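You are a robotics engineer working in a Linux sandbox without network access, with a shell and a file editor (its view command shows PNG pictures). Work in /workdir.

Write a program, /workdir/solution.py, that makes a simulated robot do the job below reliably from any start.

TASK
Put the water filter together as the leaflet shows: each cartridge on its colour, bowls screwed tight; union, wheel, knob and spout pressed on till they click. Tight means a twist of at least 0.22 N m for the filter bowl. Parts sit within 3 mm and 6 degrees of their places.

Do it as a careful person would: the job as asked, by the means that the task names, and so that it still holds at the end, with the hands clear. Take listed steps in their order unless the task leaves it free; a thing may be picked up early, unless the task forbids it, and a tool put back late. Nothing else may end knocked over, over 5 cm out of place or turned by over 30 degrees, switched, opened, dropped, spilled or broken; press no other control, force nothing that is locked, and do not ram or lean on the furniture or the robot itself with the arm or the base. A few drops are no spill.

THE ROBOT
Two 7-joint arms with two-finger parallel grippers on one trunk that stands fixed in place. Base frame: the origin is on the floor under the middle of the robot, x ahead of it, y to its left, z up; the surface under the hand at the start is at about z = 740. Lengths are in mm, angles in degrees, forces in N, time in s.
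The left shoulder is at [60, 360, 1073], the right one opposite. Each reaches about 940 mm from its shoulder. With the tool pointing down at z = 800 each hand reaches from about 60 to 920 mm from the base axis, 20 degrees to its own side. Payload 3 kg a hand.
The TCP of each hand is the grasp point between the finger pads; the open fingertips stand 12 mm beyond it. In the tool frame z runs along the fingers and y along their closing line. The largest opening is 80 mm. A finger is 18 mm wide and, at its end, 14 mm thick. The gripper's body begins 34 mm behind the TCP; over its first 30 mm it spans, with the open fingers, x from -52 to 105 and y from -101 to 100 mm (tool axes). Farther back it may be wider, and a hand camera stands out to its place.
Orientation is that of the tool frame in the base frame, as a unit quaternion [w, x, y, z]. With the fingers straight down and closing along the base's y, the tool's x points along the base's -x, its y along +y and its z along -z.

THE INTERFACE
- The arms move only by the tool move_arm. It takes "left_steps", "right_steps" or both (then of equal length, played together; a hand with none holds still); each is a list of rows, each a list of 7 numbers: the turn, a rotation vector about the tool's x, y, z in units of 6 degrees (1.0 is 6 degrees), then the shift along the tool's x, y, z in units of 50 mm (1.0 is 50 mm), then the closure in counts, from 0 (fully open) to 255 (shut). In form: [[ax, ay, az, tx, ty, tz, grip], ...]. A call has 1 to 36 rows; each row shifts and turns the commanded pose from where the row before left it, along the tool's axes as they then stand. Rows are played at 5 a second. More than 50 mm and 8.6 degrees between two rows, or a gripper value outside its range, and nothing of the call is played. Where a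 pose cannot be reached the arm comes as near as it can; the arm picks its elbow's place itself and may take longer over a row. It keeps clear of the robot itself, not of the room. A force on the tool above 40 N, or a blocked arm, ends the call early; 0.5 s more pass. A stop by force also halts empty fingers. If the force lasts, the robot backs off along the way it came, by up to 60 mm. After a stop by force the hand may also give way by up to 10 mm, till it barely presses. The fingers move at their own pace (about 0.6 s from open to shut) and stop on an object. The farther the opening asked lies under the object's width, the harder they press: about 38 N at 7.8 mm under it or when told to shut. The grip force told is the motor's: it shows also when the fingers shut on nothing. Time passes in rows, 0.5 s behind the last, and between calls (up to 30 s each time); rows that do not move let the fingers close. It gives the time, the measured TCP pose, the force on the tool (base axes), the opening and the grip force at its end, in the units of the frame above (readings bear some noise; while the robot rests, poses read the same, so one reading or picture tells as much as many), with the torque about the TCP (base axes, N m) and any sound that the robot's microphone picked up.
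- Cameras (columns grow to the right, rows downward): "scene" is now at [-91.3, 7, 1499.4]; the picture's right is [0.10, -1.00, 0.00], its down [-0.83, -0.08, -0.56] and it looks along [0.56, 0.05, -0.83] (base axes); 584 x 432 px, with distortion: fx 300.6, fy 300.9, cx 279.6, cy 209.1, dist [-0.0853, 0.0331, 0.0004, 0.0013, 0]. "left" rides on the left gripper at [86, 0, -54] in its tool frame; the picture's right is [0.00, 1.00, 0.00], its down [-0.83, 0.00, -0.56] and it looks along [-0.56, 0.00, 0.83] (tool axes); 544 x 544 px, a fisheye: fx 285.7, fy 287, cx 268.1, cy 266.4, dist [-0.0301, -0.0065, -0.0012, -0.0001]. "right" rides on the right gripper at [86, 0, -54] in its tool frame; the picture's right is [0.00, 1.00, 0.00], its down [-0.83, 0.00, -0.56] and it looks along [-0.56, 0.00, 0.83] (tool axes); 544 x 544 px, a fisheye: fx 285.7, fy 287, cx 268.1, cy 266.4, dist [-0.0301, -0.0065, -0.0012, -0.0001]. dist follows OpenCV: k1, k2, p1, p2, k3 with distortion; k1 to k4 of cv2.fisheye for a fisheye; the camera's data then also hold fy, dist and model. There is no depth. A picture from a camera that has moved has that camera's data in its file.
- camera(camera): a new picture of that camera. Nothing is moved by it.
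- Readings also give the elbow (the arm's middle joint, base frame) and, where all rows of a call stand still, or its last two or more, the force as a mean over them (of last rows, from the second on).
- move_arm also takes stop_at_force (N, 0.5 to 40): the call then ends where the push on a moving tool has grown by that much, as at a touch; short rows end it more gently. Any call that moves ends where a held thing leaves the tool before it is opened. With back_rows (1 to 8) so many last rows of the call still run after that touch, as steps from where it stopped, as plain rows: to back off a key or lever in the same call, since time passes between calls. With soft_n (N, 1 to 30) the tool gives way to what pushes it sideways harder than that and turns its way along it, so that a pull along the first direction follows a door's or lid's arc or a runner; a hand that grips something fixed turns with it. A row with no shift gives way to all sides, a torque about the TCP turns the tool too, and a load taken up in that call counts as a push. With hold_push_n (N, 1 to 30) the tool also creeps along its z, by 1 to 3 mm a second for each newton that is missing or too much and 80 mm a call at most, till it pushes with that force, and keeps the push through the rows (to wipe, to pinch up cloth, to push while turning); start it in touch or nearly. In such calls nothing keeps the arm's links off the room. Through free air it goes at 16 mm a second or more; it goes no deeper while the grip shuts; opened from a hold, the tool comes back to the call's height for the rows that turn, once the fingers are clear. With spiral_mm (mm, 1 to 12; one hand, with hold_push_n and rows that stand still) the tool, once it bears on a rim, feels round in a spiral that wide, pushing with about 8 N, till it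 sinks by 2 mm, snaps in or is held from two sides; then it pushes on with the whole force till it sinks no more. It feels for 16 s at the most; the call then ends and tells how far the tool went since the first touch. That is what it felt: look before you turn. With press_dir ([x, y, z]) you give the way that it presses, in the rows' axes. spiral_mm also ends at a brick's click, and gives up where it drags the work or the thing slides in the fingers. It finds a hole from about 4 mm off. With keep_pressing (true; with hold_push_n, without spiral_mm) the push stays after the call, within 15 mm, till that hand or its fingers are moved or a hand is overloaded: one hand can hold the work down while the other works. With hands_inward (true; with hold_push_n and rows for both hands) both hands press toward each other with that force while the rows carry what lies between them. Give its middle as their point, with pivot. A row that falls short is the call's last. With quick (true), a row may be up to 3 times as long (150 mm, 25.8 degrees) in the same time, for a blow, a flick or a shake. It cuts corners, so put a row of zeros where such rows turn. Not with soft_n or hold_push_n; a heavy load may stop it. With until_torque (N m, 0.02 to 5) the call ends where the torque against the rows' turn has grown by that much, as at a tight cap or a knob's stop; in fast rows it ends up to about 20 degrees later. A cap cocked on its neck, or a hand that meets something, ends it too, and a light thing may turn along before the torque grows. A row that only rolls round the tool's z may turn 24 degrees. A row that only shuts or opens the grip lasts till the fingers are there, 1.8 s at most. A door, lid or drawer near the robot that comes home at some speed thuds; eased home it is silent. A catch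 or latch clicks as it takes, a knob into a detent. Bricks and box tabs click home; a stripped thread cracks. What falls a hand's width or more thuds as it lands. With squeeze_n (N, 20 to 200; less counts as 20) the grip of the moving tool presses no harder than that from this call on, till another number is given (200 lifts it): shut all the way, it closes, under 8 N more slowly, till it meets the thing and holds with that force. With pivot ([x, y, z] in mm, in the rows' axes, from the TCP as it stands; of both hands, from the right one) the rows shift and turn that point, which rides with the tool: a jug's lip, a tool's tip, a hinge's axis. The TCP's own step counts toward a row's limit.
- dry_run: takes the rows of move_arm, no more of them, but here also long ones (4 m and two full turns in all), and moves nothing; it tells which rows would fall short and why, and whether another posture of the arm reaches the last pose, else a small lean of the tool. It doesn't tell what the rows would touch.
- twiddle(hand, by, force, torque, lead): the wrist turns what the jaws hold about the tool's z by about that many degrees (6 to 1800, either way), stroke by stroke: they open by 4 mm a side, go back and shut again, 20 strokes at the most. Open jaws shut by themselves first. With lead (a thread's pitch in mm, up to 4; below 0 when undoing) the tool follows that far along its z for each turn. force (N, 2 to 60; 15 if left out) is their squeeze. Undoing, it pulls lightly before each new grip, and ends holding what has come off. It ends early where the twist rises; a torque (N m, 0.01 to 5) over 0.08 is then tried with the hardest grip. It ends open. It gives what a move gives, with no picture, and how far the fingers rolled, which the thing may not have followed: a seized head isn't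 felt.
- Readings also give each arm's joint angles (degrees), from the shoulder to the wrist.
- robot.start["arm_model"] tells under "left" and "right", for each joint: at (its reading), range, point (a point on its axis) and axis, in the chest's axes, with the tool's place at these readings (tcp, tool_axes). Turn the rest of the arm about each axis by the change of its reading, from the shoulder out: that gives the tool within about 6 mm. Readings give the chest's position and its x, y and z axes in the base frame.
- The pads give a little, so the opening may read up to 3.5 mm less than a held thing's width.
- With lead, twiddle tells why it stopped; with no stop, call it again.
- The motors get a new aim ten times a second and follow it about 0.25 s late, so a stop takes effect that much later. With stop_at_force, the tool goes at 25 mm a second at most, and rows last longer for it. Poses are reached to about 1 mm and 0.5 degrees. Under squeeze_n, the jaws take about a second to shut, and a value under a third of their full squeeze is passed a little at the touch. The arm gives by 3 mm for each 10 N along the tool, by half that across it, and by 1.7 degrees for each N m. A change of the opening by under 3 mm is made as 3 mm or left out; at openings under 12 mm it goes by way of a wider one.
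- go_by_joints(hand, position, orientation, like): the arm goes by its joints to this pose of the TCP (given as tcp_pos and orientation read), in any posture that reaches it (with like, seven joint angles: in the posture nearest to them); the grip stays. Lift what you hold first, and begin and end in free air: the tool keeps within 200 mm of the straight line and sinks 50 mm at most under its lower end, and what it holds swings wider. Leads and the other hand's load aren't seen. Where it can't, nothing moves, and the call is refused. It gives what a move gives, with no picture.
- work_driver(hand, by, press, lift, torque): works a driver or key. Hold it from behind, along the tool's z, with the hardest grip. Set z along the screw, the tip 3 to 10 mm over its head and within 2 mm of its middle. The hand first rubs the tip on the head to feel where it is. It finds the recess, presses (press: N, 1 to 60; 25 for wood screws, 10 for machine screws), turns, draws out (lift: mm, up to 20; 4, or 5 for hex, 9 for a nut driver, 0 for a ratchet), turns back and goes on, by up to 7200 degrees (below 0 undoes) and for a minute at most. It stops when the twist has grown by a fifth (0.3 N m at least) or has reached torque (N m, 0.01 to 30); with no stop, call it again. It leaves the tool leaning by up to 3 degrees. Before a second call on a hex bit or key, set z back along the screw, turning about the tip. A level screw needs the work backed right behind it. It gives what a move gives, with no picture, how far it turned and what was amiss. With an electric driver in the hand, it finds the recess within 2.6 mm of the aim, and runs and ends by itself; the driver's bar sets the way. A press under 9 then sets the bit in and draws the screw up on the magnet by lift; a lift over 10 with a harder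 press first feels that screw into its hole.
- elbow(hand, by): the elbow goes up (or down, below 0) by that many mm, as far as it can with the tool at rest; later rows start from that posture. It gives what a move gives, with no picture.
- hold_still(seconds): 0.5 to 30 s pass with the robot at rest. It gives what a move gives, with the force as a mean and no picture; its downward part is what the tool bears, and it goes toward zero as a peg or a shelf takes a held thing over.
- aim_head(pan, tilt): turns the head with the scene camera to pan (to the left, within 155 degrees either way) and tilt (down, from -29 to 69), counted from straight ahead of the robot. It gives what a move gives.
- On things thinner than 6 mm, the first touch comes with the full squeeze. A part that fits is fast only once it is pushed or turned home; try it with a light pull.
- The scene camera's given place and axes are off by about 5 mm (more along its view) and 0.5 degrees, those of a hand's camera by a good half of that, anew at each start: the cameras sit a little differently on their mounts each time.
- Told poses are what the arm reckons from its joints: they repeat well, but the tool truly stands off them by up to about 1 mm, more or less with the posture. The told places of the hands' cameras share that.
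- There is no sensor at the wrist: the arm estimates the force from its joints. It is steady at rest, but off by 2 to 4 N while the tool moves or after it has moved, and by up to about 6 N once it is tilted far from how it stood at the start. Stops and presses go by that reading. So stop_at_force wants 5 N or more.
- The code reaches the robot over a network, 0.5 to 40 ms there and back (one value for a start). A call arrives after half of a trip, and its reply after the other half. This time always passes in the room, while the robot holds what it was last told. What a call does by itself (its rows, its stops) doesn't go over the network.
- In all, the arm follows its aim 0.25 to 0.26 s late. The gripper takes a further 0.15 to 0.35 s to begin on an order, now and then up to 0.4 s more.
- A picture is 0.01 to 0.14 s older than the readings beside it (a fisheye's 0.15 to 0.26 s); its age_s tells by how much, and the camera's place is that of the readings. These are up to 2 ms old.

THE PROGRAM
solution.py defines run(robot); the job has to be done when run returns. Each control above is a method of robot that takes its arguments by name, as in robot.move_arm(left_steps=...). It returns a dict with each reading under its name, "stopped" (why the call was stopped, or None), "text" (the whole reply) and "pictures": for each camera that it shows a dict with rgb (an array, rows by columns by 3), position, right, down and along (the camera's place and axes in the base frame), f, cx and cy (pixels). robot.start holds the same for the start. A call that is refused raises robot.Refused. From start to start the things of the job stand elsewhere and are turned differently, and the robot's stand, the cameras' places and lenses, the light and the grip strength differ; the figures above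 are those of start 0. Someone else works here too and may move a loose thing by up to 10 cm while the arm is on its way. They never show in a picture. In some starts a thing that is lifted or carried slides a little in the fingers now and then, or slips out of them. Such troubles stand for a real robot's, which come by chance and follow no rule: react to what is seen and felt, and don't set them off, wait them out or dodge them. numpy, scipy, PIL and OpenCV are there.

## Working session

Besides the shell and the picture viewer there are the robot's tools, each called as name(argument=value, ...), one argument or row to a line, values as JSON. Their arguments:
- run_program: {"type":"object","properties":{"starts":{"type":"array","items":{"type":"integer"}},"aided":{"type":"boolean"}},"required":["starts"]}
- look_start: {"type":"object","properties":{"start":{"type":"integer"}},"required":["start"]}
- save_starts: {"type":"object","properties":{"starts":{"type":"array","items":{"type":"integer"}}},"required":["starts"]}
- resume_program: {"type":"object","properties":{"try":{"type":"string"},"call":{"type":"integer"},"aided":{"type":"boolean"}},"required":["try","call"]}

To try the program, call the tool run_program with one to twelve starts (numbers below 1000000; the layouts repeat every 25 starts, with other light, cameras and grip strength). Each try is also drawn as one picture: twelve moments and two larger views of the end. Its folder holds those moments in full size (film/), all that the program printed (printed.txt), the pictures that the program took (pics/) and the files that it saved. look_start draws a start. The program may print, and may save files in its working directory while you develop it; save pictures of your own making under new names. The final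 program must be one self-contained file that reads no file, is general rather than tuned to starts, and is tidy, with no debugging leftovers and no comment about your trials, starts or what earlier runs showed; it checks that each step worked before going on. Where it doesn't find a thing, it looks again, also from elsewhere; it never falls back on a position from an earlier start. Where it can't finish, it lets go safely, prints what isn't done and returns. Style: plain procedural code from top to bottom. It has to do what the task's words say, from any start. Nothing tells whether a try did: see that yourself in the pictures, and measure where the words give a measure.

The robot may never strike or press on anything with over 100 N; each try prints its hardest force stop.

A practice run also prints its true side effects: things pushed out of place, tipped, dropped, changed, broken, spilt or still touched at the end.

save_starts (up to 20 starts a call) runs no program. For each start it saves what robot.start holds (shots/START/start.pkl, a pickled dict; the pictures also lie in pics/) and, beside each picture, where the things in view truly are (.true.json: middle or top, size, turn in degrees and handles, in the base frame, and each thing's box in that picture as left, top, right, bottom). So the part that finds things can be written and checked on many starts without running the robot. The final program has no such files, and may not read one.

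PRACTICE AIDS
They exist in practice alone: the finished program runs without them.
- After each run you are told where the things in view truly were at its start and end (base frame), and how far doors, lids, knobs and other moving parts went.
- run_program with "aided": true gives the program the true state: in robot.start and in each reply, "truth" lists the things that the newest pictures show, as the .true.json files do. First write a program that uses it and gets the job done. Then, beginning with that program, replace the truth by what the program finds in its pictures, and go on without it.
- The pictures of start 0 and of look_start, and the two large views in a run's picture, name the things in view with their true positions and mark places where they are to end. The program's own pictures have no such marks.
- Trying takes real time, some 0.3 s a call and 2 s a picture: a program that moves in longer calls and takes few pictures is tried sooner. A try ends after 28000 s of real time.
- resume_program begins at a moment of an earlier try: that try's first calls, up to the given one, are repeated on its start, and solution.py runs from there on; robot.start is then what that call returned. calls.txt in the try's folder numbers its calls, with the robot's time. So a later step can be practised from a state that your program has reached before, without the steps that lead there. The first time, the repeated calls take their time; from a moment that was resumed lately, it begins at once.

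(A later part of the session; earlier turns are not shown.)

```bash
cd /workdir; cat src/80_handle.py src/70_plan.py
```

```text
# ---------------------------------------------------------------------------
# Taking a part, keeping track of it in the fingers, and putting it down.
# ---------------------------------------------------------------------------

def way_out(tool):
    """Upward, but square to the fingers' closing line."""
    return unit(Z - tool[2, 1] * tool[:3, 1])


def set_jaws(cell, hand, width):
    cell["opening"][hand] = min(width, 80)
    follow(cell, hand, [tool_of(cell, hand)], rest=1)


def feel_to(cell, hand, goal, force, pace=2.5):
    """A straight move that ends early at a touch; tells what stopped it, if anything."""
    return follow(cell, hand, in_reach(cell, hand, line(tool_of(cell, hand), goal, pace)), stop_at_force=force)


def back_off(cell, hand, distance=30, rest=0):
    tool = tool_of(cell, hand)
    follow(cell, hand, in_reach(cell, hand, line(tool, shifted(tool, distance * way_out(tool)), 8)), rest)


def holds(cell, hand):
    load = cell["held"][hand]
    return load is not None and abs(cell["reading"][hand + "_width"] - load["width"]) < min(4.5, 0.55 * load["width"])


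def regain(cell, hand):
    """Tells whether anything is left in the fingers. A part that they now hold at another width has slid down in them."""
    load = cell["held"][hand]
    if load is not None and not holds(cell, hand):
        cell["unsure"] = True
        set_jaws(cell, hand, 0)
        note(" regain", cell["reading"][hand + "_width"])  #DEBUG
        if cell["reading"][hand + "_width"] > 2.5:
            load.update(width=cell["reading"][hand + "_width"], grasp=inverse(tool_of(cell, hand)) @ shifted(load_pose(cell, hand), -25 * Z))
    return holds(cell, hand)


def load_pose(cell, hand):
    return tool_of(cell, hand) @ cell["held"][hand]["grasp"]


def load_of(cell, hand):
    return {"kind": cell["held"][hand]["kind"], "pose": load_pose(cell, hand)}


def grasp(cell, hand, kind, pose, grip, width):
    """Shuts the fingers on a part at this pose; tells whether they hold it."""
    set_jaws(cell, hand, 0)
    landing = (inverse(tool_of(cell, hand)) @ pose @ grip)[:3, 3] * [1, 0, kind != "seal"]
    cell["held"][hand] = {"kind": kind, "grasp": shifted(inverse(grip), landing), "width": width}
    note(" shut", cell["reading"][hand + "_width"], cell["reading"][hand + "_grasp_force"], "of", width)  #DEBUG
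    if not holds(cell, hand):
        cell["held"][hand] = None
    return holds(cell, hand)


def take(cell, move, views):
    """Looks at the part once more from right above and takes hold of it; tells whether the hand has it."""
    hand, thing, width = move["hand"], move["thing"], move["width"]
    kind, grip = thing["kind"], move["from"] @ move["grip"]
    cell["opening"][hand] = min(80, width + move["gap"])
    view = view_from(cell, hand, grip)
    if not (in_line(cell, hand, grip) and passable(cell, hand, line(tool_of(cell, hand), grip))):
        cell["missed"] += [(hand, grip)] * 5
        return False
    found = settle(thing, [*views, view], cell["things"], 0.4)
    correction = found["pose"] @ inverse(thing["pose"])
    painted = paint_match(SHAPES[kind], found["pose"], [view], bodies(other for other in cell["things"] if other is not thing))
    note(" pregrasp", check(cell, found), "moved", middle_of(found) - middle_of(thing), "paint", round(painted, 2), round(found["painted"], 2))  #DEBUG
    snap([view], [found], "pregrasp")  #DEBUG
    if painted < 0.4 * found["painted"]:
        return False
    thing.update(found)
    grip = correction @ grip
    above = shifted(grip, 20 * way_out(grip))
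    path = line(tool_of(cell, hand), above, 5) + line(above, shifted(grip, -1.5 * Z * (kind == "seal")), 2.5)
    follow(cell, hand, path, stop_at_force=14 if kind == "seal" else 8)
    short = tool_of(cell, hand)[2, 3] - grip[2, 3]
    note(" down", tool_of(cell, hand)[:3, 3] - grip[:3, 3], cell["reading"]["stopped"] and cell["reading"]["stopped"][:60])  #DEBUG
    if short > (1.7 if kind == "seal" else 3) or not grasp(cell, hand, kind, correction @ move["from"], move["grip"], width):
        cell["missed"].append((hand, grip))
        thing["misses"] = thing.get("misses", 0) + 1
        set_jaws(cell, hand, width + move["gap"])
        back_off(cell, hand)
        return False
    forget(cell, thing)
    return True


def watch_load(cell, hand, pose):
    """Brings the other hand's camera to where it will see the load at this pose from the side; tells whether it could."""
    other, load = OTHER[hand], cell["held"][hand]
    tool, foot = pose @ inverse(load["grasp"]), apply(pose, [0, 0, 10])
    ways = np.array(list(itertools.product(range(0, 360, 15), (0, -12, -24), (250, 290, 340, 400, 480))))
    poses = np.array([tool_pose(foot, yaw, tilt) @ pose_of(-CAMERA - distance * turn(Y * -42) @ Z) for yaw, tilt, distance in ways])
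    across = np.linalg.norm(np.cross(unit(poses[:, :3] @ [*CAMERA, 1] - foot), unit(apply(tool, CAMERA) - foot)), axis=1)
    costs = ways[:, 2] / (50 * across + 1) + viewing_costs(cell, other, poses)
    arm = cKDTree(np.vstack(arm_skins(cell, hand, line(shifted(tool, -35 * Z), at_least(tool_of(cell, hand), tool[2, 3] + 30), 25))))
    costs[near_arm(cell, other, poses, arm)] = np.inf
    skin = skin_of({"kind": load["kind"], "pose": pose})
    points = RANDOM.permutation(skin[skin[:, 2] < foot[2] + 30])[:40]
    points, hiding = np.vstack([points, points[:20] - 25 * Z]), [(hand_shape(load["width"]), tool), *bodies(cell["things"][1:])]
    for k in np.flatnonzero(costs < costs.min() + 12):
        costs[k] += 12 * hidden_share(poses[k], points, hiding)
    for k in np.argsort(costs)[:12]:
        if np.isfinite(costs[k]) and not near_arm(cell, other, route(cell, other, poses[k]), arm).any():
            note(" watch", ways[k], costs[k], across[k], hidden_share(poses[k], points, hiding))  #DEBUG
            cell["opening"][other] = 80
            return take_route(cell, other, poses[k])
    note(" no watch", costs.min())  #DEBUG
    return False


def side_view(cell, hand):
    """The other hand's picture, with its pose corrected so that the base stands where this hand saw it."""
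    view, load, base = take_view(cell, OTHER[hand]), cell["held"][hand], cell["base"]["pose"]
    hiding = [(hand_shape(load["width"]), tool_of(cell, hand)), (SHAPES[load["kind"]], load_pose(cell, hand)), *bodies(cell["things"][1:])]
    pose, matched = fit_pose(SHAPES["base"], base, [view], freedoms((1, 1, 1), (0, 0, 0.2)), hiding)
    note("  side", (pose - base)[:3, 3], round(matched, 2))  #DEBUG
    if matched > DOUBTFUL:
        view["pose"] = base @ inverse(pose) @ view["pose"]
    return view


def measure_load(cell, hand, views):
    """Finds how the part lies in the fingers now. The hand's own camera alone can only tell of a large slide."""
    load, tool = cell["held"][hand], tool_of(cell, hand)
    kind, shape, pose = load["kind"], SHAPES[load["kind"]], load_pose(cell, hand)
    others = [(hand_shape(load["width"]), tool), *bodies(cell["things"])]
    level = np.column_stack([np.cross(tool[:3, 1], way_out(tool)), tool[:3, 1], way_out(tool)])
    spin = freedoms(tilt=(0, 0, 2 * (kind in KEYED)), axes=pose[:3, :3]).reshape(-1, 6)
    near, far = (np.vstack([freedoms(*doubt, level), spin]) for doubt in (((0.8, 0.6, 0.6), (0.6, 1, 0)), ((2.5, 0.6, 2.5), (1, 4, 0))))
    kept = fit_pose(shape, pose, views, near, others)
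    slides = [nudged(pose, np.r_[-drop * Z, swing * level[:, 1]], tool[:3, 3]) for drop in (0, 6) for swing in (0, -10, 10)]
    slid = max((fit_pose(shape, guess, views, far, others) for guess in slides), key=lambda fit: fit[1])
    slid = refine_pose(shape, slid[0], views, near, others)
    for fit in (kept, slid): note("  load", (fit[0] - pose)[:3, 3] @ level, turn_vector(fit[0][:3, :3] @ pose[:3, :3].T) @ level, round(fit[1], 2))  #DEBUG
    if slid[1] > kept[1] + (0.04 if len(views) > 1 else 0.25):
        load["grasp"] = inverse(tool) @ slid[0]
    elif len(views) > 1:
        load["grasp"] = inverse(tool) @ kept[0]
    note("  load is", check(cell, {"kind": kind, "pose": load_pose(cell, hand)}), "w", cell["reading"][hand + "_width"])  #DEBUG


def carry_over(cell, hand, pose):
    """Takes the load to a safe height over this pose; gives a picture from there, or None if it didn't get there."""
    tool = pose @ inverse(cell["held"][hand]["grasp"])
    view = view_from(cell, hand, tool)
    return view if holds(cell, hand) and in_line(cell, hand, tool) else None


def hand_over(cell, move):
    """Passes the load to the other hand in the air; tells whether that one holds it."""
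    giver, taker, (grip, width) = move["hand"], OTHER[move["hand"]], move["taken"]
    cell["opening"][taker] = min(80, width + GAP)
    if not (travel(cell, giver, move["meeting"] @ move["grip"])
            and take_route(cell, taker, move["meeting"] @ grip @ pose_of(-APART * Z), rest=4) and holds(cell, giver)):
        return False
    views = [take_view(cell, hand) for hand in SIDE]
    measure_load(cell, giver, views)
    pose, kind = load_pose(cell, giver), cell["held"][giver]["kind"]
    snap(views, [{"kind": kind, "pose": pose}], "meet")  #DEBUG
    taken = not feel_to(cell, taker, pose @ grip, 8, 4) and grasp(cell, taker, kind, pose, grip, width)
    note(" handed", taken, [np.round(cell["reading"][h + "_wrist_force"]) for h in SIDE], [np.round(cell["reading"][h + "_joint angles"]) for h in SIDE])  #DEBUG
    leaver = giver if taken else taker
    cell["held"][leaver] = None
    set_jaws(cell, leaver, (move["width"] if taken else width) + GAP)
    feel_to(cell, leaver, tool_of(cell, leaver) @ pose_of(-APART * Z), 12, 5)
    return taken


def let_go(cell, hand, gap=GAP):
    """Opens the fingers and draws them away; gives the part as it was left."""
    thing = load_of(cell, hand)
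    set_jaws(cell, hand, cell["held"][hand]["width"] + gap)
    cell["held"][hand] = None
    back_off(cell, hand)
    return thing


def put_down(cell, hand, poses):
    """Sets the load down at the first of these poses where nothing is in its way."""
    for pose in poses:
        view = carry_over(cell, hand, pose) if holds(cell, hand) else None
        if view is None:
            continue
        measure_load(cell, hand, [view])
        goal = pose @ inverse(cell["held"][hand]["grasp"])
        if not feel_to(cell, hand, shifted(goal, 8 * Z), 8, 5):
            feel_to(cell, hand, shifted(goal, -25 * Z), 6, 2)
        note(" put down", load_pose(cell, hand)[:3, 3] - pose[:3, 3], cell["reading"][hand + "_width"])  #DEBUG
        if holds(cell, hand) and (load_pose(cell, hand)[2, 3] < pose[2, 3] + 6 or pose is poses[-1]):
            cell["things"].append(let_go(cell, hand))


def hover(cell, hand, tool, height):
    """Takes the empty hand from a safe height to a little above a tool pose; tells whether it got there."""
    above = at_least(tool, max(safe_height(cell, hand, [tool]), tool[2, 3] + height))
    return travel(cell, hand, above) and not feel_to(cell, hand, shifted(tool, Z * height), 8, 5)


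def nudge(cell, thing):
    """Pushes a part that no grip reaches a little way into the open; tells whether it could."""
    push = plan_nudge(cell, thing)
    note(" nudge", push["cost"], push.get("way"))  #DEBUG
    if not np.isfinite(push["cost"]):
        return False
    hand = push["hand"]
    set_jaws(cell, hand, 0)
    if hover(cell, hand, push["tool"], 0):
        feel_to(cell, hand, shifted(push["tool"], (NUDGE + 6) * push["way"]), 10, 4)
    pushed = max(0, (tool_of(cell, hand) - push["tool"])[:3, 3] @ push["way"] - 6)
    thing["pose"] = shifted(thing["pose"], pushed * push["way"])
    back_off(cell, hand, 45)
    return pushed > 0
# ---------------------------------------------------------------------------
# Planning: which hand takes a part how, and by which stops it gets to its seat.
# ---------------------------------------------------------------------------

SPINS = np.arange(0, 360, 15)
GAP, TIGHT_GAP = 14.0, 7.0
STOP_COST = 5.0
NUDGE = 40.0
MEETING, APART = np.array([510, 0, 1090]), 90.0
TIGHTNESS = ((6, 2.5, 1, 0.3), (20, 10, 5, 3, 2, 1.2, 0.7, 0.3))
LAID = {"disc": 37, **dict.fromkeys(("bowl", "strainer", "wheel", "knob", "spout", *CARTRIDGES), 90)}

# Ways to hold a part: the TCP's place in it (x counts toward the hand), the width there, leans from its axis, a cost,
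# and for a grip on its end faces the fingers' roll.
GRIPS = {
    "seal": [((0, 27.2, 14.8), 3.9, [0], 0)],
    **{paint: [((0, 0, 76), 37, range(0, 76, 15), 0), ((5, 0, 55), 37, [90], 0), ((5, 0, 75), 37, [90], 1)] for paint in CARTRIDGES},
    "disc": [((0, 0, 21), 41.8, range(0, 61, 10), 0), ((0, 0, 26), 41.8, (0, 10, 20), 2), ((3, 0, 24), 41.8, (30, 40), 2),
             ((3, 0, 16), 41.8, (90, 135), 0), ((0, 0, 7), 41.8, (160, 180), 0)],
    "bowl": [((0, 0, 116.5), 34.4, [0], 0), ((0, 0, 92), 57, (30, 40, 50), 0), ((4, 0, 94), 57, (60, 70, 80, 90), 0),
             ((0, 0, 115), 34.4, (40, 50, 60), 4), ((5, 0, 111), 34.4, (75, 90), 5), ((5, 0, 57), 57, (60, 90, 120), 10),
             ((5, 0, 30), 57, (90, 120), 14)],
    "strainer": [((0, 0, 36), 13.4, (0, 10, 20), 0), ((9.5, 0, 31), 13.4, (35, 45, 55), 0), ((7, 0, 22), 13.4, [90], 0)],
    "union": [((0, 0, 30), 33.8, range(0, 61, 10), 0), ((0, 0, 34), 33.8, (0, 10, 20), 3), ((4, 0, 32), 33.8, (30, 45), 3),
              ((5, 0, 6), 33.8, [90], 0), ((3, 0, 2), 33.8, (115, 135, 160), 0), ((0, 0, 1), 33.8, [180], 0)],
    "wheel": [((0, 0, 19), 31.8, (0, 10, 20), 0), ((1.5, 0, 17), 31.8, (35, 45, 55), 0),
              ((5, 0, 6), 31.8, (90, 115), 0), ((1.5, 0, 0), 31.8, [135], 0), ((0, 0, -2), 31.8, (160, 180), 0), ((5, 0, 8.5), 17, [90], 4, 90)],
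    "knob": [((0, 0, 25), 25.2, (0, 10, 20), 0), ((4.5, 0, 22), 25.2, (35, 45, 55), 0),
             ((5, 0, 8), 25.2, (90, 115), 0), ((4.5, 0, 1.5), 25.2, [135], 0), ((0, 0, -1), 25.2, (160, 180), 0), ((5, 0, 12), 23.5, [90], 4, 90)],
    "spout": [((0, 0, 106), 9.8, (0, 10, 20), 0), ((9.5, 0, 62), 9.8, (35, 45, 55), 0), ((9, 0, 62), 9.8, (70, 90), 2)],
}

# Ways to press a part home with the fingertips, in the same form.
PRESSES = {
    "seal": [((0, 0, 17), 52, [0], 0)],
    **{kind: [((0, 0, top + 12), 0, (0, 10, 20), 0)] for kind, top in (("strainer", 32.8), ("union", 31.5), ("wheel", 17), ("knob", 23.5))},
}


def grips_of(entries):
    """Tool poses in a part's frame, by way of holding and by spin round its axis; each way's width, lean and cost."""
    ways = np.array([(*point, width, sign * lean, cost, sum(roll)) for point, width, leans, cost, *roll in entries
                     for lean in leans for sign in ((1, -1) if lean else (1,))], float)
    tools = [tool_pose(way[:3] * [np.sign(way[4]), 1, 1], 0, way[4]) @ pose_of(rotation=turn(Z * way[6])) for way in ways]
    return np.array([[pose_of(rotation=turn(Z * spin)) @ tool for spin in SPINS] for tool in tools]), *ways[:, 3:6].T


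def within(points, boxes, margin=0):
    return any(((points > low - margin) & (points < high + margin)).all(1).any() for low, high, _ in boxes)


@functools.cache
def self_fouls(kind):
    """Which grips would meet the part elsewhere than with the pads."""
    grips, widths, _, _ = grips_of(GRIPS[kind])
    fouls = np.zeros(grips.shape[:2], bool)
    for way, spin in np.ndindex(fouls.shape):
        points = apply(inverse(grips[way, spin]), SHAPES[kind]["skin"][:, :3])
        fouls[way, spin] = within(points, swept_boxes(widths[way] + 1.5, widths[way] + GAP))
    return fouls


@functools.cache
def hands_clash(kind, first, second, spin):
    """Whether two hands with these ways of holding a part, spun apart by so many steps, would meet as they come and go."""
    grips, widths, _, _ = grips_of(GRIPS[kind])
    one, other = (grips[first, 0], widths[first]), (grips[second, spin], widths[second])
    return angle_between(one[0][:3, 2], other[0][:3, 2]) < 85 or any(
        within(apply(inverse(still) @ moving, np.vstack(hand_skin(width, width + GAP)) - back * Z), swept_boxes(held, held + GAP), 2)
        for (moving, width), (still, held) in ((one, other), (other, one)) for back in (0, 30, 60))


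def tool_costs(cell, tools, costs, widths, relief, gap):
    """For each hand, these costs of a table of tool poses plus those of leaning, tight room, strain and earlier misses."""
    lean, slope = angle_between(tools[..., :3, 2], -Z), np.abs(angle_between(tools[..., :3, 1], Z) - 90)
    costs = costs + np.where((lean < 62) & (slope < 26), (lean / 30) ** 2 + (slope / 10) ** 2, np.inf)
    for row, poses, width in zip(costs, tools, widths):
        for points, sunk, penalties in zip(hand_skin(width, width + gap), (0, 1) if gap == TIGHT_GAP else (1, 5), TIGHTNESS):
            tried = np.isfinite(row)
            room = clearances(relief, poses[tried], points, sunk)
            row[tried] += np.array([np.inf, *penalties, 0, 0, 0, 0, 0])[(room / PITCH + 1).astype(int)]
    totals = {hand: costs.copy() for hand in SIDE}
    for (hand, total), height in itertools.product(totals.items(), (0, 45)):
        tried = np.isfinite(total) & (np.linalg.norm(tools[..., :2, 3] - cell["arms"][hand]["shoulder"][:2], axis=-1) < 1000)
        total += np.where(tried, np.maximum(-SIDE[hand] * tools[..., 1, 3] - 100, 0) / 200, np.inf)
        if tried.any():
            total[tried] += arm_costs(cell, hand, [shifted(tool, Z * height) for tool in tools[tried]], relief) / 2
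    for hand, missed in cell["missed"]:
        near = np.linalg.norm(tools[..., :3, 3] - missed[:3, 3], axis=-1) < 20
        totals[hand] += near * (2 + 10 * (np.abs(tools - missed)[..., :3, :3].max((2, 3)) < 0.45))
    return totals


def station(cell, kind, pose, relief, gap=GAP, seat=False):
    """A pose of a part, with the cost of each grip on it there for each hand."""
    if kind not in KEYED and 1 < tilt_of(pose) < 179:
        across = unit(np.cross(Z, pose[:3, 2]))
        pose = pose_of(pose[:3, 3], np.column_stack([np.cross(across, pose[:3, 2]), across, pose[:3, 2]]))
    grips, widths, leans, extras = grips_of(GRIPS[kind])
    costs = extras[:, None] / 2 + (np.where(self_fouls(kind), np.inf, 0) if kind in KEYED else 0 * SPINS)
    if seat:
        costs += np.where((leans != 0) & (kind == "bowl"), np.inf, (leans / 20) ** 2)[:, None]
    tools = shifted(pose, Z * seat * ENTRIES[kind][1]) @ grips
    return {"pose": pose, "gap": gap, **tool_costs(cell, tools, costs + 12 * (gap == TIGHT_GAP), widths, relief, gap)}


def move_of(start, hand, grip, width, end, twist):
    return {"hand": hand, "thing": start.get("thing"), "grip": grip, "width": width, "gap": start["gap"],
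            "from": start["pose"], "to": end["pose"] @ pose_of(rotation=turn(Z * twist)), "seats": not end["onward"]}


def best_move(kind, starts, ends):
    """The cheapest way to take a part from one of some stations to one of others with a single grip."""
    grips, widths, _, _ = grips_of(GRIPS[kind])
    best = {"cost": np.inf}
    for start, end, hand in itertools.product(starts, ends, SIDE):
        costs = start[hand] + (end[hand] if kind in KEYED else end[hand].min(1, keepdims=True)) + end["onward"]
        way, spin = np.unravel_index(costs.argmin(), costs.shape)
        if costs[way, spin] < best["cost"]:
            twist = 0 if kind in KEYED else SPINS[end[hand][way].argmin()] - SPINS[spin]
            best = {**move_of(start, hand, grips[way, spin], widths[way], end, twist), "cost": costs[way, spin]}
    return best


def meeting_of(cell, hand, given, taken):
    """The strain on both arms, and the pose in the air, at which a part passes best from this hand's grip to the other's."""
    facing = turn_onto(given[:3, 2] - taken[:3, 2], -SIDE[hand] * Y)
    poses = np.array([pose_of(MEETING, turn(Y * roll) @ facing) for roll in range(0, 360, 20)])
    strain = sum(postures(cell["arms"][own], poses @ grip)[1] + np.where((poses @ grip)[:, 2, 2] > 0.1, np.inf, 0)
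                 for own, grip in ((hand, given), (OTHER[hand], taken)))
    return strain.min(), poses[strain.argmin()]


def best_handover(cell, kind, starts, ends):
    """The cheapest way to take a part from one of some stations with one hand, and to one of others with the other."""
    grips, widths, _, _ = grips_of(GRIPS[kind])
    best = {"cost": np.inf}
    for end, start, hand in itertools.product(ends, starts, SIDE):
        taking, tried = end[OTHER[hand]], set()
        costs = np.add.outer(start[hand], taking if kind in KEYED else taking.min(1, keepdims=True) + 0 * SPINS) + end["onward"] + 3 * STOP_COST
        for way, spin, next_way, next_spin in zip(*np.unravel_index(costs.argsort(None), costs.shape)):
            cost, pairing = costs[way, spin, next_way, next_spin], (way, next_way, (next_spin - spin) % len(SPINS))
            if cost >= best["cost"] or len(tried) == 10:
                break
            if pairing in tried or hands_clash(kind, *pairing):
                continue
            tried.add(pairing)
            strain, meeting = meeting_of(cell, hand, grips[way, spin], grips[next_way, next_spin])
            if cost + strain < best["cost"]:
                twist = 0 if kind in KEYED else SPINS[taking[next_way].argmin()] - SPINS[next_spin]
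                best = {**move_of(start, hand, grips[way, spin], widths[way], end, twist), "cost": cost + strain,
                        "meeting": meeting, "taken": (grips[next_way, next_spin], widths[next_way])}
    return best


def stops_for(cell, kind, tilt, ends):
    """Stations on the bare table where a part may be put down with this tilt, roomy and near its way between two ends."""
    shape, relief, stops = SHAPES[kind], relief_of(cell), []
    room = distance_to(~cell["bare"] | (relief[0] > TABLE))
    places, room = FLOOR_PLAN[::8, ::8].reshape(-1, 3), room[::8, ::8].ravel()
    way = sum(np.linalg.norm(places - end, axis=1) for end in ends)
    costs = np.where(room > shape["radius"] * (1 if tilt else 0.5) + 20, way / 5 - np.minimum(room, 110), np.inf)
    for _ in range(6):
        spot = costs.argmin()
        for yaw in range(0, 360, 45 if tilt or kind in KEYED else 360) if np.isfinite(costs[spot]) else ():
            rotation = turn(Z * yaw) @ turn(Y * tilt)
            offset = [*(rotation @ shape["middle"])[:2], (shape["skin"][:, :3] @ rotation[2]).min()]
            stop = station(cell, kind, pose_of(places[spot] - offset, rotation), relief)
            stops.append({**stop, "onward": STOP_COST + way[spot] / 300 + max(0, 80 - room[spot]) / 30})
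        costs[np.linalg.norm(places - places[spot], axis=1) < 110] = np.inf
    return stops


def levelled(seal):
    """A seal's pose as the pads will level it, and a cost for each pinch: one that leans is taken at its highest point."""
    leaning = tilt_of(seal) > 5
    summit = seal[:3, 3] + 27 * leaning * unit(Z - seal[2, 2] * seal[:3, 2])
    level = nudged(seal, np.r_[0, 0, 0, turn_vector(turn_onto(seal[:3, 2], Z))], summit)
    pinches = (level @ grips_of(GRIPS["seal"])[0])[..., :2, 3]
    return level, leaning * (np.linalg.norm(pinches - summit[:2], axis=-1) / 6) ** 2


def starts_of(cell, thing):
    """The stations that a thing is at. Its own way up and a hand that has seen it closely are preferred."""
    under = [other for other in cell["things"] if other["kind"] == "pedestal" and thing["kind"] == "seal"
             and np.linalg.norm(middle_of(other) - middle_of(thing)) < 9]
    pose, extra = levelled(thing["pose"]) if thing["kind"] == "seal" else (thing["pose"], 0)
    relief, poses = relief_of(cell, [thing, *under]), [pose] + [reversed_pose(thing)] * (thing["kind"] in REVERSIBLE)
    sunk = max(0, TABLE - skin_of(thing)[:, 2].min())
    starts = [{**station(cell, thing["kind"], shifted(pose, Z * sunk), relief, gap), "thing": thing}
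              for pose in poses for gap in (GAP, TIGHT_GAP)]
    for start, hand in itertools.product(starts, SIDE):
        start[hand] += extra + 2 * thing.get("looks", 1) ** 2 * (thing.get("seen by") != hand) + 25 * (start["pose"][:3, 2] @ thing["pose"][:3, 2] < 0)
    return starts


def plan_move(cell, things, seat):
    """The first move on the cheapest way of one of these parts to its seat, by stops on the table or the other hand where that helps."""
    kind, starts = things[0]["kind"], [start for thing in things for start in starts_of(cell, thing)]
    goals = [{**station(cell, kind, seat, relief_of(cell, things if len(things) == 1 else ()), gap, seat=True), "onward": 0} for gap in (TIGHT_GAP + 1, TIGHT_GAP)]
    for level, tilt in enumerate([0] * (kind != "spout") + ([LAID[kind]] if kind in LAID else [])):
        if best_move(kind, starts, goals)["cost"] < (3 * level + 2) * STOP_COST:
            break
        stops = stops_for(cell, kind, tilt, (seat[:3, 3], np.mean([middle_of(thing) for thing in things], 0)))
        risk = 2 * STOP_COST * (kind in ("disc", "strainer", "seal") and not tilt)
        goals += [{**stop, "onward": stop["onward"] + risk + best_move(kind, [stop], goals)["cost"]} for stop in stops]
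    move = best_move(kind, starts, goals)
    if move["cost"] > 6 * STOP_COST and kind not in ("seal", "bowl"):
        move = min(move, best_handover(cell, kind, starts, goals), key=lambda option: option["cost"])
    return move


def plan_nudge(cell, thing):
    """The cheapest push with the shut fingers that brings a part out into the open."""
    skin, middle, whole, without = skin_of(thing), middle_of(thing), relief_of(cell), relief_of(cell, [thing])
    floor = np.maximum(cell["ground"], skin[:, 2].min())
    room, inland = np.minimum(distance_to(without[0] > floor + 23), 110), distance_to(~cell["table"])
    grips, widths, _, _ = grips_of([((0, 0, 0), 0, (0, 20, 40, 55), 0)])
    best = {"cost": np.inf}
    for way in (turn(Z * angle) @ X for angle in range(0, 360, 20)):
        clashes = [np.mean(without[0][cells_of(skin + share * NUDGE * way)] > skin[:, 2] + 2) for share in (0, 1 / 3, 2 / 3, 1)]
        cost = 150 * (max(clashes) - clashes[0]) - (room[cells_of(middle + NUDGE * way)] - room[cells_of(middle)]) / 3
        cost += 30 * (inland[cells_of(middle + NUDGE * way)] < min(60, inland[cells_of(middle)]))
        lane = skin[np.abs((skin - middle) @ np.cross(Z, way)) < 8]
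        start = lane[(lane @ way).argmin()] - 20 * way
        start[2] = 12 + min(0.4 * np.ptp(skin[:, 2]), 10) + floor[cells_of(np.linspace(start, start + (NUDGE + 6) * way, 9))].max()
        if cost < min(best["cost"], 15):
            tools = pose_of(start) @ grips
            first = tool_costs(cell, tools, np.full(grips.shape[:2], cost), widths, whole, 0)
            last = tool_costs(cell, pose_of((NUDGE + 6) * way) @ tools, np.zeros(grips.shape[:2]), widths, without, 0)
            for hand in SIDE:
                costs = first[hand] + last[hand]
                if costs.min() < best["cost"]:
                    best = {"cost": costs.min(), "hand": hand, "tool": tools.reshape(-1, 4, 4)[costs.argmin()], "way": way}
    return best
```

```bash
cd /workdir; cat src/50_arm.py src/55_room.py src/60_look.py
```

```text
# ---------------------------------------------------------------------------
# The arms: what they reach, and plain moves.
# ---------------------------------------------------------------------------

SIDE = {"left": 1, "right": -1}
OTHER = {"left": "right", "right": "left"}
EASY_ROLL = -45.0
TWISTED = 120.0
NEAREST, FARTHEST = 265.0, 770.0
BALL = unit(grid(*[(-1, 0, 1)] * 3).reshape(-1, 3))


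def tool_pose(place, yaw=0.0, tilt=0.0):
    """Fingers down, the camera behind them as seen along the yaw; a positive tilt points them back under it."""
    return pose_of(place, turn(Z * yaw) @ turn(Y * tilt) @ DOWN)


def lean_and_yaw(rotation):
    lean = turn_onto(-Z, rotation[:, 2])
    return turn_vector(lean), heading(lean.T @ rotation[:, 1]) - 90


def arm_chain(model, angles):
    """Joint axes, joint points and the tool's axes and place, for many sets of joint angles at once."""
    rotation, origin = np.tile(np.eye(3), (len(angles), 1, 1)), np.tile(model["chest"], (len(angles), 1))
    axes, points = [], []
    for axis, point, change in zip(model["axis"], model["point"], (angles - model["at"]).T):
        axes.append(rotation @ axis)
        points.append(origin + rotation @ point)
        rotation = turn(axes[-1] * change[:, None]) @ rotation
        origin = points[-1] - rotation @ point
    return np.stack(axes, 1), np.stack(points, 1), rotation @ model["tool_axes"].T, origin + rotation @ model["tcp"]


def postures(model, poses):
    """For each tool pose: joint angles with the elbow up, their strain (infinite out of reach) and points round the forearm."""
    poses, side = np.asarray(poses), model["side"]
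    offset = poses[:, :3, 3] - 200 * poses[:, :3, 2] - model["shoulder"]
    span, across = np.linalg.norm(offset, axis=1), np.linalg.norm(offset[:, :2] + [0, 2 * model["shoulder"][1]], axis=1)
    bearing = heading(offset.T)
    yaw = heading((poses[:, :2, 1] - poses[:, :2, 2] * (poses[:, 2, 1] / (poses[:, 2, 2] - 1))[:, None]).T) - 90
    angles = np.tile([0.0, 20, 0, 110, 0, 50, 0], (len(poses), 1))
    angles[:, 0], angles[:, 6] = -side * bearing, EASY_ROLL + wrap(side * (yaw - bearing) - EASY_ROLL)
    low, high = model["range"].T
    for _ in range(30):
        axes, points, rotation, place = arm_chain(model, angles)
        error = np.hstack([(poses[:, :3, 3] - place) / 6, turn_vector(poses[:, :3, :3] @ rotation.transpose(0, 2, 1))])
        jacobian = np.dstack([np.cross(axes, place[:, None] - points) * np.radians(1 / 6), axes]).transpose(0, 2, 1)
        ease = 0.5 * (np.maximum(low + 15 - angles, 0) - np.maximum(angles - high + 15, 0)) - angles * [0, 0, 0.2, 0, 0, 0, 0]
        wanted = error - np.einsum("nij,nj->ni", jacobian, ease)
        solved = np.linalg.solve(jacobian @ jacobian.transpose(0, 2, 1) + 1e-4 * np.eye(6), wanted[..., None])[..., 0]
        step = ease + np.einsum("nij,ni->nj", jacobian, solved)
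        angles = np.clip(angles + step / np.maximum(1, np.abs(step).max(1, keepdims=True) / 15), low + 2, high - 2)
    room = np.minimum(angles - low, high - angles)
    strain = (np.maximum(1 - room / [30, 25, 30, 25, 50, 35, 55], 0) ** 2).sum(1) * 4 + (angles[:, 2] / 45) ** 2
    strain += (np.maximum(340 - across, 0) / 25) ** 2 + (np.maximum(310 - span, 0) / 20) ** 2
    links = [np.linspace(points[:, 3], points[:, 5] + across * axes[:, 5], 6, axis=1) for across in (-70, 70)]
    forearm = np.concatenate([*links, points[:, 5:]], 1)[:, :, None] + 57 * BALL
    reached = (np.abs(error).max(1) < 0.3) & (np.abs(angles[:, 4]) < TWISTED) & (span > NEAREST) & (across > 205)
    return angles, np.where(reached, strain, np.inf), forearm.reshape(len(poses), -1, 3)


def command(cell, name, **arguments):
    try:
        reply = getattr(cell["robot"], name)(**arguments)
    except cell["robot"].Refused as refusal:
        reply = {"stopped": f"fell short: {refusal}"}
    cell["reading"].update(reply)
    cell["clicks"] += "snap" in str(reply.get("heard"))
    if spoil_mode(STEPS[min(len(cell["fitted"]), 16)]) == "deaf": cell["clicks"] = 0  #DEBUG
    DEBUG["calls"] = DEBUG.get("calls", 0) + 1  #DEBUG
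    if reply.get("heard") or (reply["stopped"] and "changed by as much" not in reply["stopped"]): note("   !", name, reply.get("heard"), reply["stopped"])  #DEBUG
    return reply


def tool_of(cell, hand):
    w, x, y, z = cell["reading"][hand + "_orientation"]
    return pose_of(cell["reading"][hand + "_tcp_pos"], Rotation.from_quat([x, y, z, w]).as_matrix())


def line(start, end, pace=40.0):
    """The poses of a straight move, at most `pace` mm apart."""
    twist, shift = turn_vector(end[:3, :3] @ start[:3, :3].T), end[:3, 3] - start[:3, 3]
    count = int(max(np.linalg.norm(shift) / pace, np.linalg.norm(twist) / 8)) + 1
    return [pose_of(start[:3, 3] + shift * share, turn(twist * share) @ start[:3, :3]) for share in np.arange(1, count + 1) / count]


def sweep(model, start, roll, end):
    """The poses of a move round the shoulder; the wrist turns from its roll the way that keeps it off its stops."""
    ends = []
    for pose in (start, end):
        offset = pose[:3, 3] - model["shoulder"]
        lean, yaw = lean_and_yaw(pose[:3, :3])
        ends.append(np.array([np.hypot(*offset[:2]), heading(offset), offset[2], yaw, *lean]))
    change = ends[1] - ends[0]
    unwound = model["side"] * (postures(model, [end])[0][0, 6] - roll) + change[1]
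    change[3] = unwound + wrap(change[3] - unwound)
    length = np.linalg.norm([change[0], np.radians(change[1]) * max(ends[0][0], ends[1][0]), change[2]])
    count = int(max(length / 42, (abs(change[3]) + np.linalg.norm(change[4:])) / 8)) + 1
    return [pose_of(model["shoulder"] + turn(Z * bearing) @ [radius, 0, height], turn(lean) @ turn(Z * yaw) @ DOWN)
            for radius, bearing, height, yaw, *lean in ends[0] + np.outer(np.arange(1, count + 1) / count, change)]


def in_reach(cell, hand, path):
    """The path, with the tool leaning toward the shoulder or away from it wherever it would not reach otherwise."""
    model, load, leans, eased = cell["arms"][hand], cell["held"][hand], (0, 1.5, 3, 5, 8, 12, 17), []
    for pose in path:
        span = np.linalg.norm(apply(pose, [0, 0, -200]) - model["shoulder"])
        if not NEAREST < span < FARTHEST:
            pivot = (pose @ load["grasp"] if load else pose)[:3, 3]
            axis = unit(np.cross(pose[:3, 3] - model["shoulder"], Z)) * (1 if span > FARTHEST else -1)
            options = [nudged(pose, np.r_[0, 0, 0, lean * axis], pivot) for lean in leans]
            pose = options[np.isfinite(postures(model, options)[1]).argmax()]
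        eased += line(eased[-1] if eased else tool_of(cell, hand), pose, 48)
    return eased


def rows_along(cell, hand, path):
    closure = float(np.clip(255 * (1 - cell["opening"][hand] / 80), 0, 255))
    steps = [inverse(a) @ b for a, b in zip([tool_of(cell, hand), *path], path)]
    return [[*(turn_vector(step[:3, :3]) / 6).tolist(), *(step[:3, 3] / 50).tolist(), closure] for step in steps]


def follow(cell, hand, path, rest=0, **options):
    """Plays a path of tool poses, and rests at its end for some rows; tells what stopped it, if anything."""
    path = list(path) + [path[-1]] * rest
    calls = -(-len(path) // 36)
    for part in np.array_split(np.array(path), calls):
        stopped = command(cell, "move_arm", **{hand + "_steps": rows_along(cell, hand, list(part))}, **options)["stopped"]
        left = inverse(tool_of(cell, hand)) @ part[-1]
        if not stopped and "hold_push_n" not in options and max(np.linalg.norm(left[:3, 3]) / 2, np.linalg.norm(turn_vector(left[:3, :3]))) > 6:
            stopped = "fell short"
            note("   ! short", hand, left[:3, 3], turn_vector(left[:3, :3]), part[-1][:3, 3], cell["reading"][hand + "_joint angles"], cell["reading"]["text"][-200:].replace("\n", " "))  #DEBUG
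        if stopped:
            return stopped
    return ""


def passable(cell, hand, path):
    """Whether the robot finds that neither its own body nor a joint's end would hold the arm back on a path."""
    poses = [path[k] for k in np.linspace(0, len(path) - 1, min(len(path), 36)).astype(int)]
    verdict = command(cell, "dry_run", **{hand + "_steps": rows_along(cell, hand, poses)}).get("text", "")
    if "fall short" in verdict: note("   ! dry", path[-1][:3, 3], verdict[:140], cell["reading"][hand + "_joint angles"])  #DEBUG
    return "fall short" not in verdict or "stretched" in verdict


def arm_models(start):
    models = {}
    for hand, side in SIDE.items():
        model = {key: np.array(value, float) for key, value in start["arm_model"][hand].items()}
        chest = np.array(start["chest position"], float)
        models[hand] = {**model, "side": side, "chest": chest, "shoulder": chest + model["point"][0]}
    return models


# ---------------------------------------------------------------------------
# The room as a map of heights, and moves that keep above it.
# ---------------------------------------------------------------------------

MARGINS = PITCH * np.arange(9)
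HEADROOM = 20.0
ELBOWROOM = 38.0
PARKING = {"left": tool_pose([320, 680, 1130], 10), "right": tool_pose([380, -560, 1130], -10)}


def height_map(things):
    heights = np.zeros(FLOOR_PLAN.shape[:2], np.float32)
    for points in map(skin_of, things):
        np.maximum.at(heights, cells_of(points), points[:, 2])
    return cv2.morphologyEx(heights, cv2.MORPH_CLOSE, np.ones((5, 5), np.uint8))


def relief_of(cell, apart=()):
    """The heights of the room without some things, once for each margin kept round what stands on the ground."""
    levels = [np.maximum(height_map(thing for thing in cell["things"] if not among(thing, apart)), cell["clutter"])]
    for k in range(1, len(MARGINS)):
        levels.append(cv2.dilate(levels[-1], cv2.getStructuringElement((cv2.MORPH_RECT, cv2.MORPH_CROSS)[k % 2], (3, 3))) + PITCH / 2)
    return np.maximum(np.array(levels), cell["ground"])


def swept_boxes(shut, opened):
    """The hand's boxes, with the fingers all through their way between two openings."""
    return [(np.minimum(a[0], b[0]), np.maximum(a[1], b[1]), a[2]) for a, b in zip(hand_boxes(shut), hand_boxes(opened))]


@functools.cache
def hand_skin(shut, opened):
    """Points on the fingers, and points on the rest of the hand."""
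    boxes = swept_boxes(shut, opened)
    return [make_shape([], part)["skin"][:, :3] for part in (boxes[:6], boxes[6:])]


def clearances(relief, poses, points, sunk):
    """For each tool pose, sunk a little, the margin that these points of the hand keep; below 0 where they meet the room."""
    found = []
    for pose in poses:
        placed = apply(pose, points) - sunk * Z
        rows, columns = cells_of(placed)
        near = relief[-1][rows, columns] > placed[:, 2]
        found.append((relief[:, rows[near], columns[near]] <= placed[near, 2]).all(1).sum())
    return PITCH * (np.array(found) - 1)


def arm_costs(cell, hand, poses, relief):
    """For each tool pose, the strain on the arm, and more where its forearm comes close to the room."""
    _, strain, forearms = postures(cell["arms"][hand], poses)
    return strain + np.clip((relief[-1][cells_of(forearms)] - forearms[..., 2]).max(1) + 10, 0, 40)


def at_least(pose, height):
    return shifted(pose, Z * max(0, height - pose[2, 3]))


def safe_height(cell, hand, poses):
    """The height of the TCP at which the hand and its load pass over everything at these poses."""
    load = cell["held"][hand]
    points = hand_skin(cell["opening"][hand], max(cell["opening"][hand], round(cell["reading"][hand + "_width"])))
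    points = np.vstack(points + ([apply(load["grasp"], SHAPES[load["kind"]]["skin"][:, :3])] if load else []))
    heights = relief_of(cell)[-1]
    placed = [apply(pose, points) for pose in poses]
    return HEADROOM + max(pose[2, 3] + (heights[cells_of(own)] - own[:, 2]).max() for pose, own in zip(poses, placed))


def route(cell, hand, goal, extra=0):
    """A path up as far as needed, across, and straight down to the goal."""
    model, start, roll = cell["arms"][hand], tool_of(cell, hand), cell["reading"][hand + "_joint angles"][6]
    height = safe_height(cell, hand, [start, *sweep(model, start, roll, goal)]) + extra
    up, over = at_least(start, height), at_least(goal, height)
    return in_reach(cell, hand, line(start, up) + sweep(model, up, roll, over) + line(over, shifted(goal, Z * extra)))


def in_line(cell, hand, pose):
    """Whether the tool is at a pose or above it."""
    return np.linalg.norm((tool_of(cell, hand) - pose)[:2, 3]) < 45


def unwind(cell, hand):
    """Brings an arm that has wound itself up back to its usual posture, where it parks or else high above where it sticks."""
    follow(cell, hand, route(cell, hand, PARKING[hand]))
    rest = PARKING[hand] if in_line(cell, hand, PARKING[hand]) else tool_pose([*(0.6 * tool_of(cell, hand)[:2, 3] + [230, 0]), 1130])
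    note("   ! unwind", hand, cell["reading"][hand + "_joint angles"])  #DEBUG
    command(cell, "go_by_joints", hand=hand, position=rest[:3, 3].tolist(), like=postures(cell["arms"][hand], [rest])[0][0].tolist(),
            orientation=np.roll(Rotation.from_matrix(rest[:3, :3]).as_quat(), 1).tolist())


def take_route(cell, hand, goal, rest=0):
    """Takes a hand to the goal if it can; after a knock it keeps higher, and the room has to be surveyed again."""
    angles = np.abs(cell["reading"][hand + "_joint angles"])
    wound = angles[2] > 90 or angles[4] > TWISTED + 10
    if angles[2] > 30 and not wound:
        command(cell, "elbow", hand=hand, by=150)
    path = route(cell, hand, goal)
    if wound or not passable(cell, hand, path):
        unwind(cell, hand)
        path = route(cell, hand, goal)
        if not passable(cell, hand, path):
            return False
    stopped = follow(cell, hand, path, rest)
    if "force" in stopped or "blocked" in stopped:
        cell["unsure"] = True
        follow(cell, hand, route(cell, hand, goal, 70), rest)
    return in_line(cell, hand, goal)


def park(cell, hand):
    if np.linalg.norm(tool_of(cell, hand)[:3, 3] - PARKING[hand][:3, 3]) > 30:
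        take_route(cell, hand, PARKING[hand])


def travel(cell, hand, goal, rest=0):
    park(cell, OTHER[hand])
    return take_route(cell, hand, goal, rest)


def arm_skins(cell, hand, poses):
    """For each tool pose, points on the open hand and round the forearm."""
    skin = np.vstack(hand_skin(80, 80))[::5]
    return [np.vstack([apply(pose, skin), forearm]) for pose, forearm in zip(poses, postures(cell["arms"][hand], poses)[2])]


def near_arm(cell, hand, poses, other_arm):
    """For each tool pose, whether the arm would come close to the other one, which is given as a tree of points."""
    return np.array([other_arm.query(skin, distance_upper_bound=ELBOWROOM)[0].min() < ELBOWROOM for skin in arm_skins(cell, hand, poses)])


# ---------------------------------------------------------------------------
# Looking round the table.
# ---------------------------------------------------------------------------

CAMERA = np.array([86, 0, -54])
UNCALIBRATED = np.eye(4)


def take_view(cell, hand):
    picture = command(cell, "camera", camera=hand)["pictures"][hand]
    view = make_view(picture, tool_of(cell, hand), cell["reading"][hand + "_width"])
    view["hand"], view["pose"] = hand, view["told"] @ cell["mounts"][hand]
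    add_paints(view)
    return view


def view_from(cell, hand, pose):
    """A picture from this tool pose, or from as far above it as the room demands."""
    travel(cell, hand, at_least(pose, safe_height(cell, hand, [pose])), rest=4)
    return take_view(cell, hand)


def place_base(cell, pose):
    """Takes note of where the base stands, with all that is fitted to it."""
    for thing in cell["things"]:
        if "seat" in thing:
            thing["pose"] = pose @ thing["seat"]


def calibrate_hand(cell, hand):
    base = cell["base"]["pose"]
    bearing = heading(base[:3, 3] - cell["arms"][hand]["shoulder"])
    views = [view_from(cell, hand, tool_pose([*base[:2, 3], TABLE + 168], bearing + SIDE[hand] * roll, tilt))
             for roll, tilt in ((60, 0), (-10, 0), (-45, 25), (-45, -25), (-80, 0), (-150, 0))]
    cell["mounts"][hand], pose = calibrate(views, base)
    place_base(cell, pose_of(pose[:3, 3], turn(Z * heading(pose[:3, 0]))))


def area_of(corners):
    hull = cv2.convexHull(np.column_stack(cells_of(corners)[::-1]).astype(np.int32))
    return cv2.fillConvexPoly(np.zeros(FLOOR_PLAN.shape[:2], np.uint8), hull, 1) > 0


def find_parts(cell, views, table, earlier):
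    """Finds the trays and the loose parts, which are likeliest near them or near their last places, and maps the rest."""
    wood, mat = ground_paints(views, cell["things"], table)
    trays, on_table, on_tray = find_trays(mat), area_of(table), np.zeros(wood.shape, bool)
    for tray in trays:
        on_tray |= area_of(apply(tray, grid([-1, 1], [-1, 1], [0]).reshape(-1, 3) * [*TRAY, 0] / 2))
    likely = np.clip(1.6 - distance_to(on_tray | (height_map([cell["base"], *earlier]) > 0)) / 200, 0.5, 1) * (distance_to(~on_table) > 12)
    off_base = distance_to(height_map([cell["base"]]) > 0)
    woodless = on_table & ~on_tray & (ndimage.uniform_filter(wood, 3) < 0.2)
    foreign = distance_to(distance_to(~woodless | (distance_to(height_map(cell["things"]) > 0) < 30)) > 45) < 65
    likely *= np.where(foreign, 0.6, 1) * (off_base < 700)
    wanted = [step["kind"] for step in STEPS[len(cell["fitted"]):]]
    stands = [{"kind": "spout", "pose": tray @ pose_of(rotation=turn(Z * yaw)) @ SPOUT_STAND} for tray in trays for yaw in (0, 180)]
    for kind in ("bowl", "orange", "union", "cream", "black", "seal", "wheel", "knob", "disc", "spout", "strainer"):
        if kind == "spout":
            cell["things"] += find_fixtures(views, cell["things"], trays)
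        if kind in wanted:
            hints = [middle_of(thing)[:2] for thing in earlier + stands if thing["kind"] == kind]
            refuted = height_map(thing for thing in cell["refuted"] if thing["kind"] == kind) > 0
            doubt = np.where(ndimage.binary_dilation(refuted, iterations=10), 0.65, 1)
            count = wanted.count(kind)
            found = search(kind, floors_of(kind), views, cell["things"], table, likely * doubt, count, hints)
            if cell["surveys"] > 1 and kind == wanted[0] and sum(thing["credit"] > CONVINCING for thing in found) < count:
                found += search(kind, ON_BASE, views, cell["things"], table, 0.9 * doubt * (off_base < 10))
            cell["things"] += sorted(found, key=lambda thing: -thing["credit"])[:count]
    off_tray = distance_to(on_tray)
    for thing in cell["things"]:
        foot, top = off_tray[cells_of(middle_of(thing) + np.outer([-40, 40], thing["pose"][:3, 2]))]
        point_along(thing, Z + thing["pose"][:3, 2] * (top - foot) * (tilt_of(thing["pose"]) > 60) * (tilt_of(thing["pose"]) < 120))
    strange = ndimage.binary_opening(woodless & (distance_to(on_tray | (height_map(cell["things"]) > 0)) >= 25), iterations=5)
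    cell.update(ground=np.float32(np.where(on_tray, TRAY_TOP, TABLE)), clutter=np.float32(strange * (TABLE + 65)),
                table=on_table, bare=on_table & ~on_tray & ~strange)


def survey(cell):
    """Looks over the whole table and finds the base, the leaflet and the parts that aren't fitted yet."""
    earlier = [thing for thing in cell["things"] if thing["kind"] in GRIPS and "seat" not in thing]
    cell.update(things=[], clutter=np.float32(0), ground=np.float32(TABLE + 270))
    aside = RANDOM.uniform(-25, 25, 2) * min(cell["surveys"], 1)
    cell["surveys"] += 1
    views = [view_from(cell, hand, tool_pose([x + aside[0], SIDE[hand] * y + aside[1], TABLE + 320], 0, tilt))
             for hand in ("right", "left") for x, y, tilt in ((430, 440, 25), (690, 440, 12), (690, 110, 12), (440, 110, 25))]
    table = find_table(views)
    middle = area_of(table) & (np.abs(FLOOR_PLAN[..., 1]) < 400)
    known = [settle(cell["base"], views, cell["fitted"])] if "pose" in cell["base"] else []
    for base in [base for base in known if base["rating"] > DOUBTFUL] or search("base", floors_of("base"), views, cell["fitted"], table, middle):
        cell["base"].update(base)
        cell["things"] = [cell["base"], *cell["fitted"]]
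        place_base(cell, base["pose"])
        beyond = middle & (FLOOR_PLAN[..., 0] > base["pose"][0, 3])
        cell["things"] += search("leaflet", floors_of("leaflet"), views, cell["things"], table, beyond)
    if not any(thing["kind"] == "leaflet" for thing in cell["things"]):
        return False
    cell["ground"], y = np.float32(TABLE + 130), cell["base"]["pose"][1, 3]
    for hand in ("left", "right"):
        if cell["mounts"][hand] is UNCALIBRATED:
            calibrate_hand(cell, hand)
        stops = np.linspace(max(330, table[:, 0].min() + 40), table[:, 0].min() + 350, 3) + aside[0]
        views += [view_from(cell, hand, tool_pose([ahead, y + SIDE[hand] * out, TABLE + 190], 0, np.interp(ahead, [400, 750], [25, 5])))
                  for out, order in ((210, -1), (360, 1), (510, -1)) for ahead in stops[::order]]
    for view in views:
        view["pose"] = view["told"] @ cell["mounts"][view["hand"]]
    find_parts(cell, views, find_table(views), earlier)
    note("surveyed call", DEBUG.get("calls"), cell["reading"]["time_s"], round(time.time() - DEBUG["t0"])); keep(cell, f"S{cell['surveys']}")  #DEBUG
    return True


def hidden_share(tool, points, others):
    """The share of some points that other things would hide from the camera of a hand at this pose."""
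    eye = apply(tool, CAMERA)
    return np.mean(cast_all(others, eye, unit(points - eye))[0] < np.linalg.norm(points - eye, axis=1) - 3)


def viewing_costs(cell, hand, poses):
    relief = relief_of(cell)
    room = clearances(relief, poses, np.vstack(hand_skin(80, 80)), HEADROOM)
    return np.where(room < MARGINS[-2], np.inf, arm_costs(cell, hand, poses, relief))


def close_poses(cell, hand, thing):
    """Two tool poses from which the hand's camera sees a thing well, from different sides."""
    shape, middle = SHAPES[thing["kind"]], middle_of(thing)
    ways = np.array(list(itertools.product(range(0, 360, 30), (0, 20, -15), (0, 40, 90, 140))))
    poses = np.array([tool_pose(middle, yaw, tilt) @ pose_of([0, 0, -45 - 0.7 * shape["radius"] - back]) for yaw, tilt, back in ways])
    costs = viewing_costs(cell, hand, poses) + ways[:, 2] / 30 + np.abs(ways[:, 1]) / 30
    points, others = skin_sample(thing), bodies(other for other in cell["things"] if other is not thing)
    for k in np.flatnonzero(np.isfinite(costs)):
        costs[k] += 8 * hidden_share(poses[k], points, others)
    sights = poses[:, :3] @ [*CAMERA, 1] - middle
    parallax, turning = np.array([angle_between(sights, sight) for sight in sights]), wrap(np.subtract.outer(ways[:, 0], ways[:, 0]))
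    pairs = np.add.outer(costs, costs) + (np.maximum(55 - parallax, 0) / 15) ** 2 + np.abs(turning) / 150
    return poses[list(np.unravel_index(pairs.argmin(), pairs.shape))]


def inspect(cell, hand, thing):
    """Takes a close look at a thing and corrects its pose; gives the pictures, or none where it isn't there."""
    cell["opening"][hand] = 80
    views = [view_from(cell, hand, pose) for pose in close_poses(cell, hand, thing)]
    others = [other for other in cell["things"] if other is not thing]
    masks, lowest = [view["clear"] for view in views], skin_of(thing)[:, 2].min()
    grounds = cell["ground"][cells_of(middle_of(thing) + 45 * BALL)]
    floors = [floor for floor in floors_of(thing["kind"]) if min(floor, TRAY_TOP) in grounds] if lowest < TRAY_TOP + 14 else [lowest]
    afresh = identify(thing["kind"], floors, views, masks, others, middle_of(thing), 2.5)
    found = most_credible([settle(thing, views, others), afresh], floors)
    note("inspect", hand, thing["kind"], check(cell, found))  #DEBUG
    snap(views, [found], "inspect")  #DEBUG
    if found["rating"] < DOUBTFUL:
        return []
    point_along(found, thing["pose"][:3, 2])
    if thing["kind"] in ("wheel", "knob") and bore_evidence(found, views) < 0:
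        found = settle({**found, "pose": reversed_pose(found)}, views, others, 0.3)
    thing.update(found)
    return views
```

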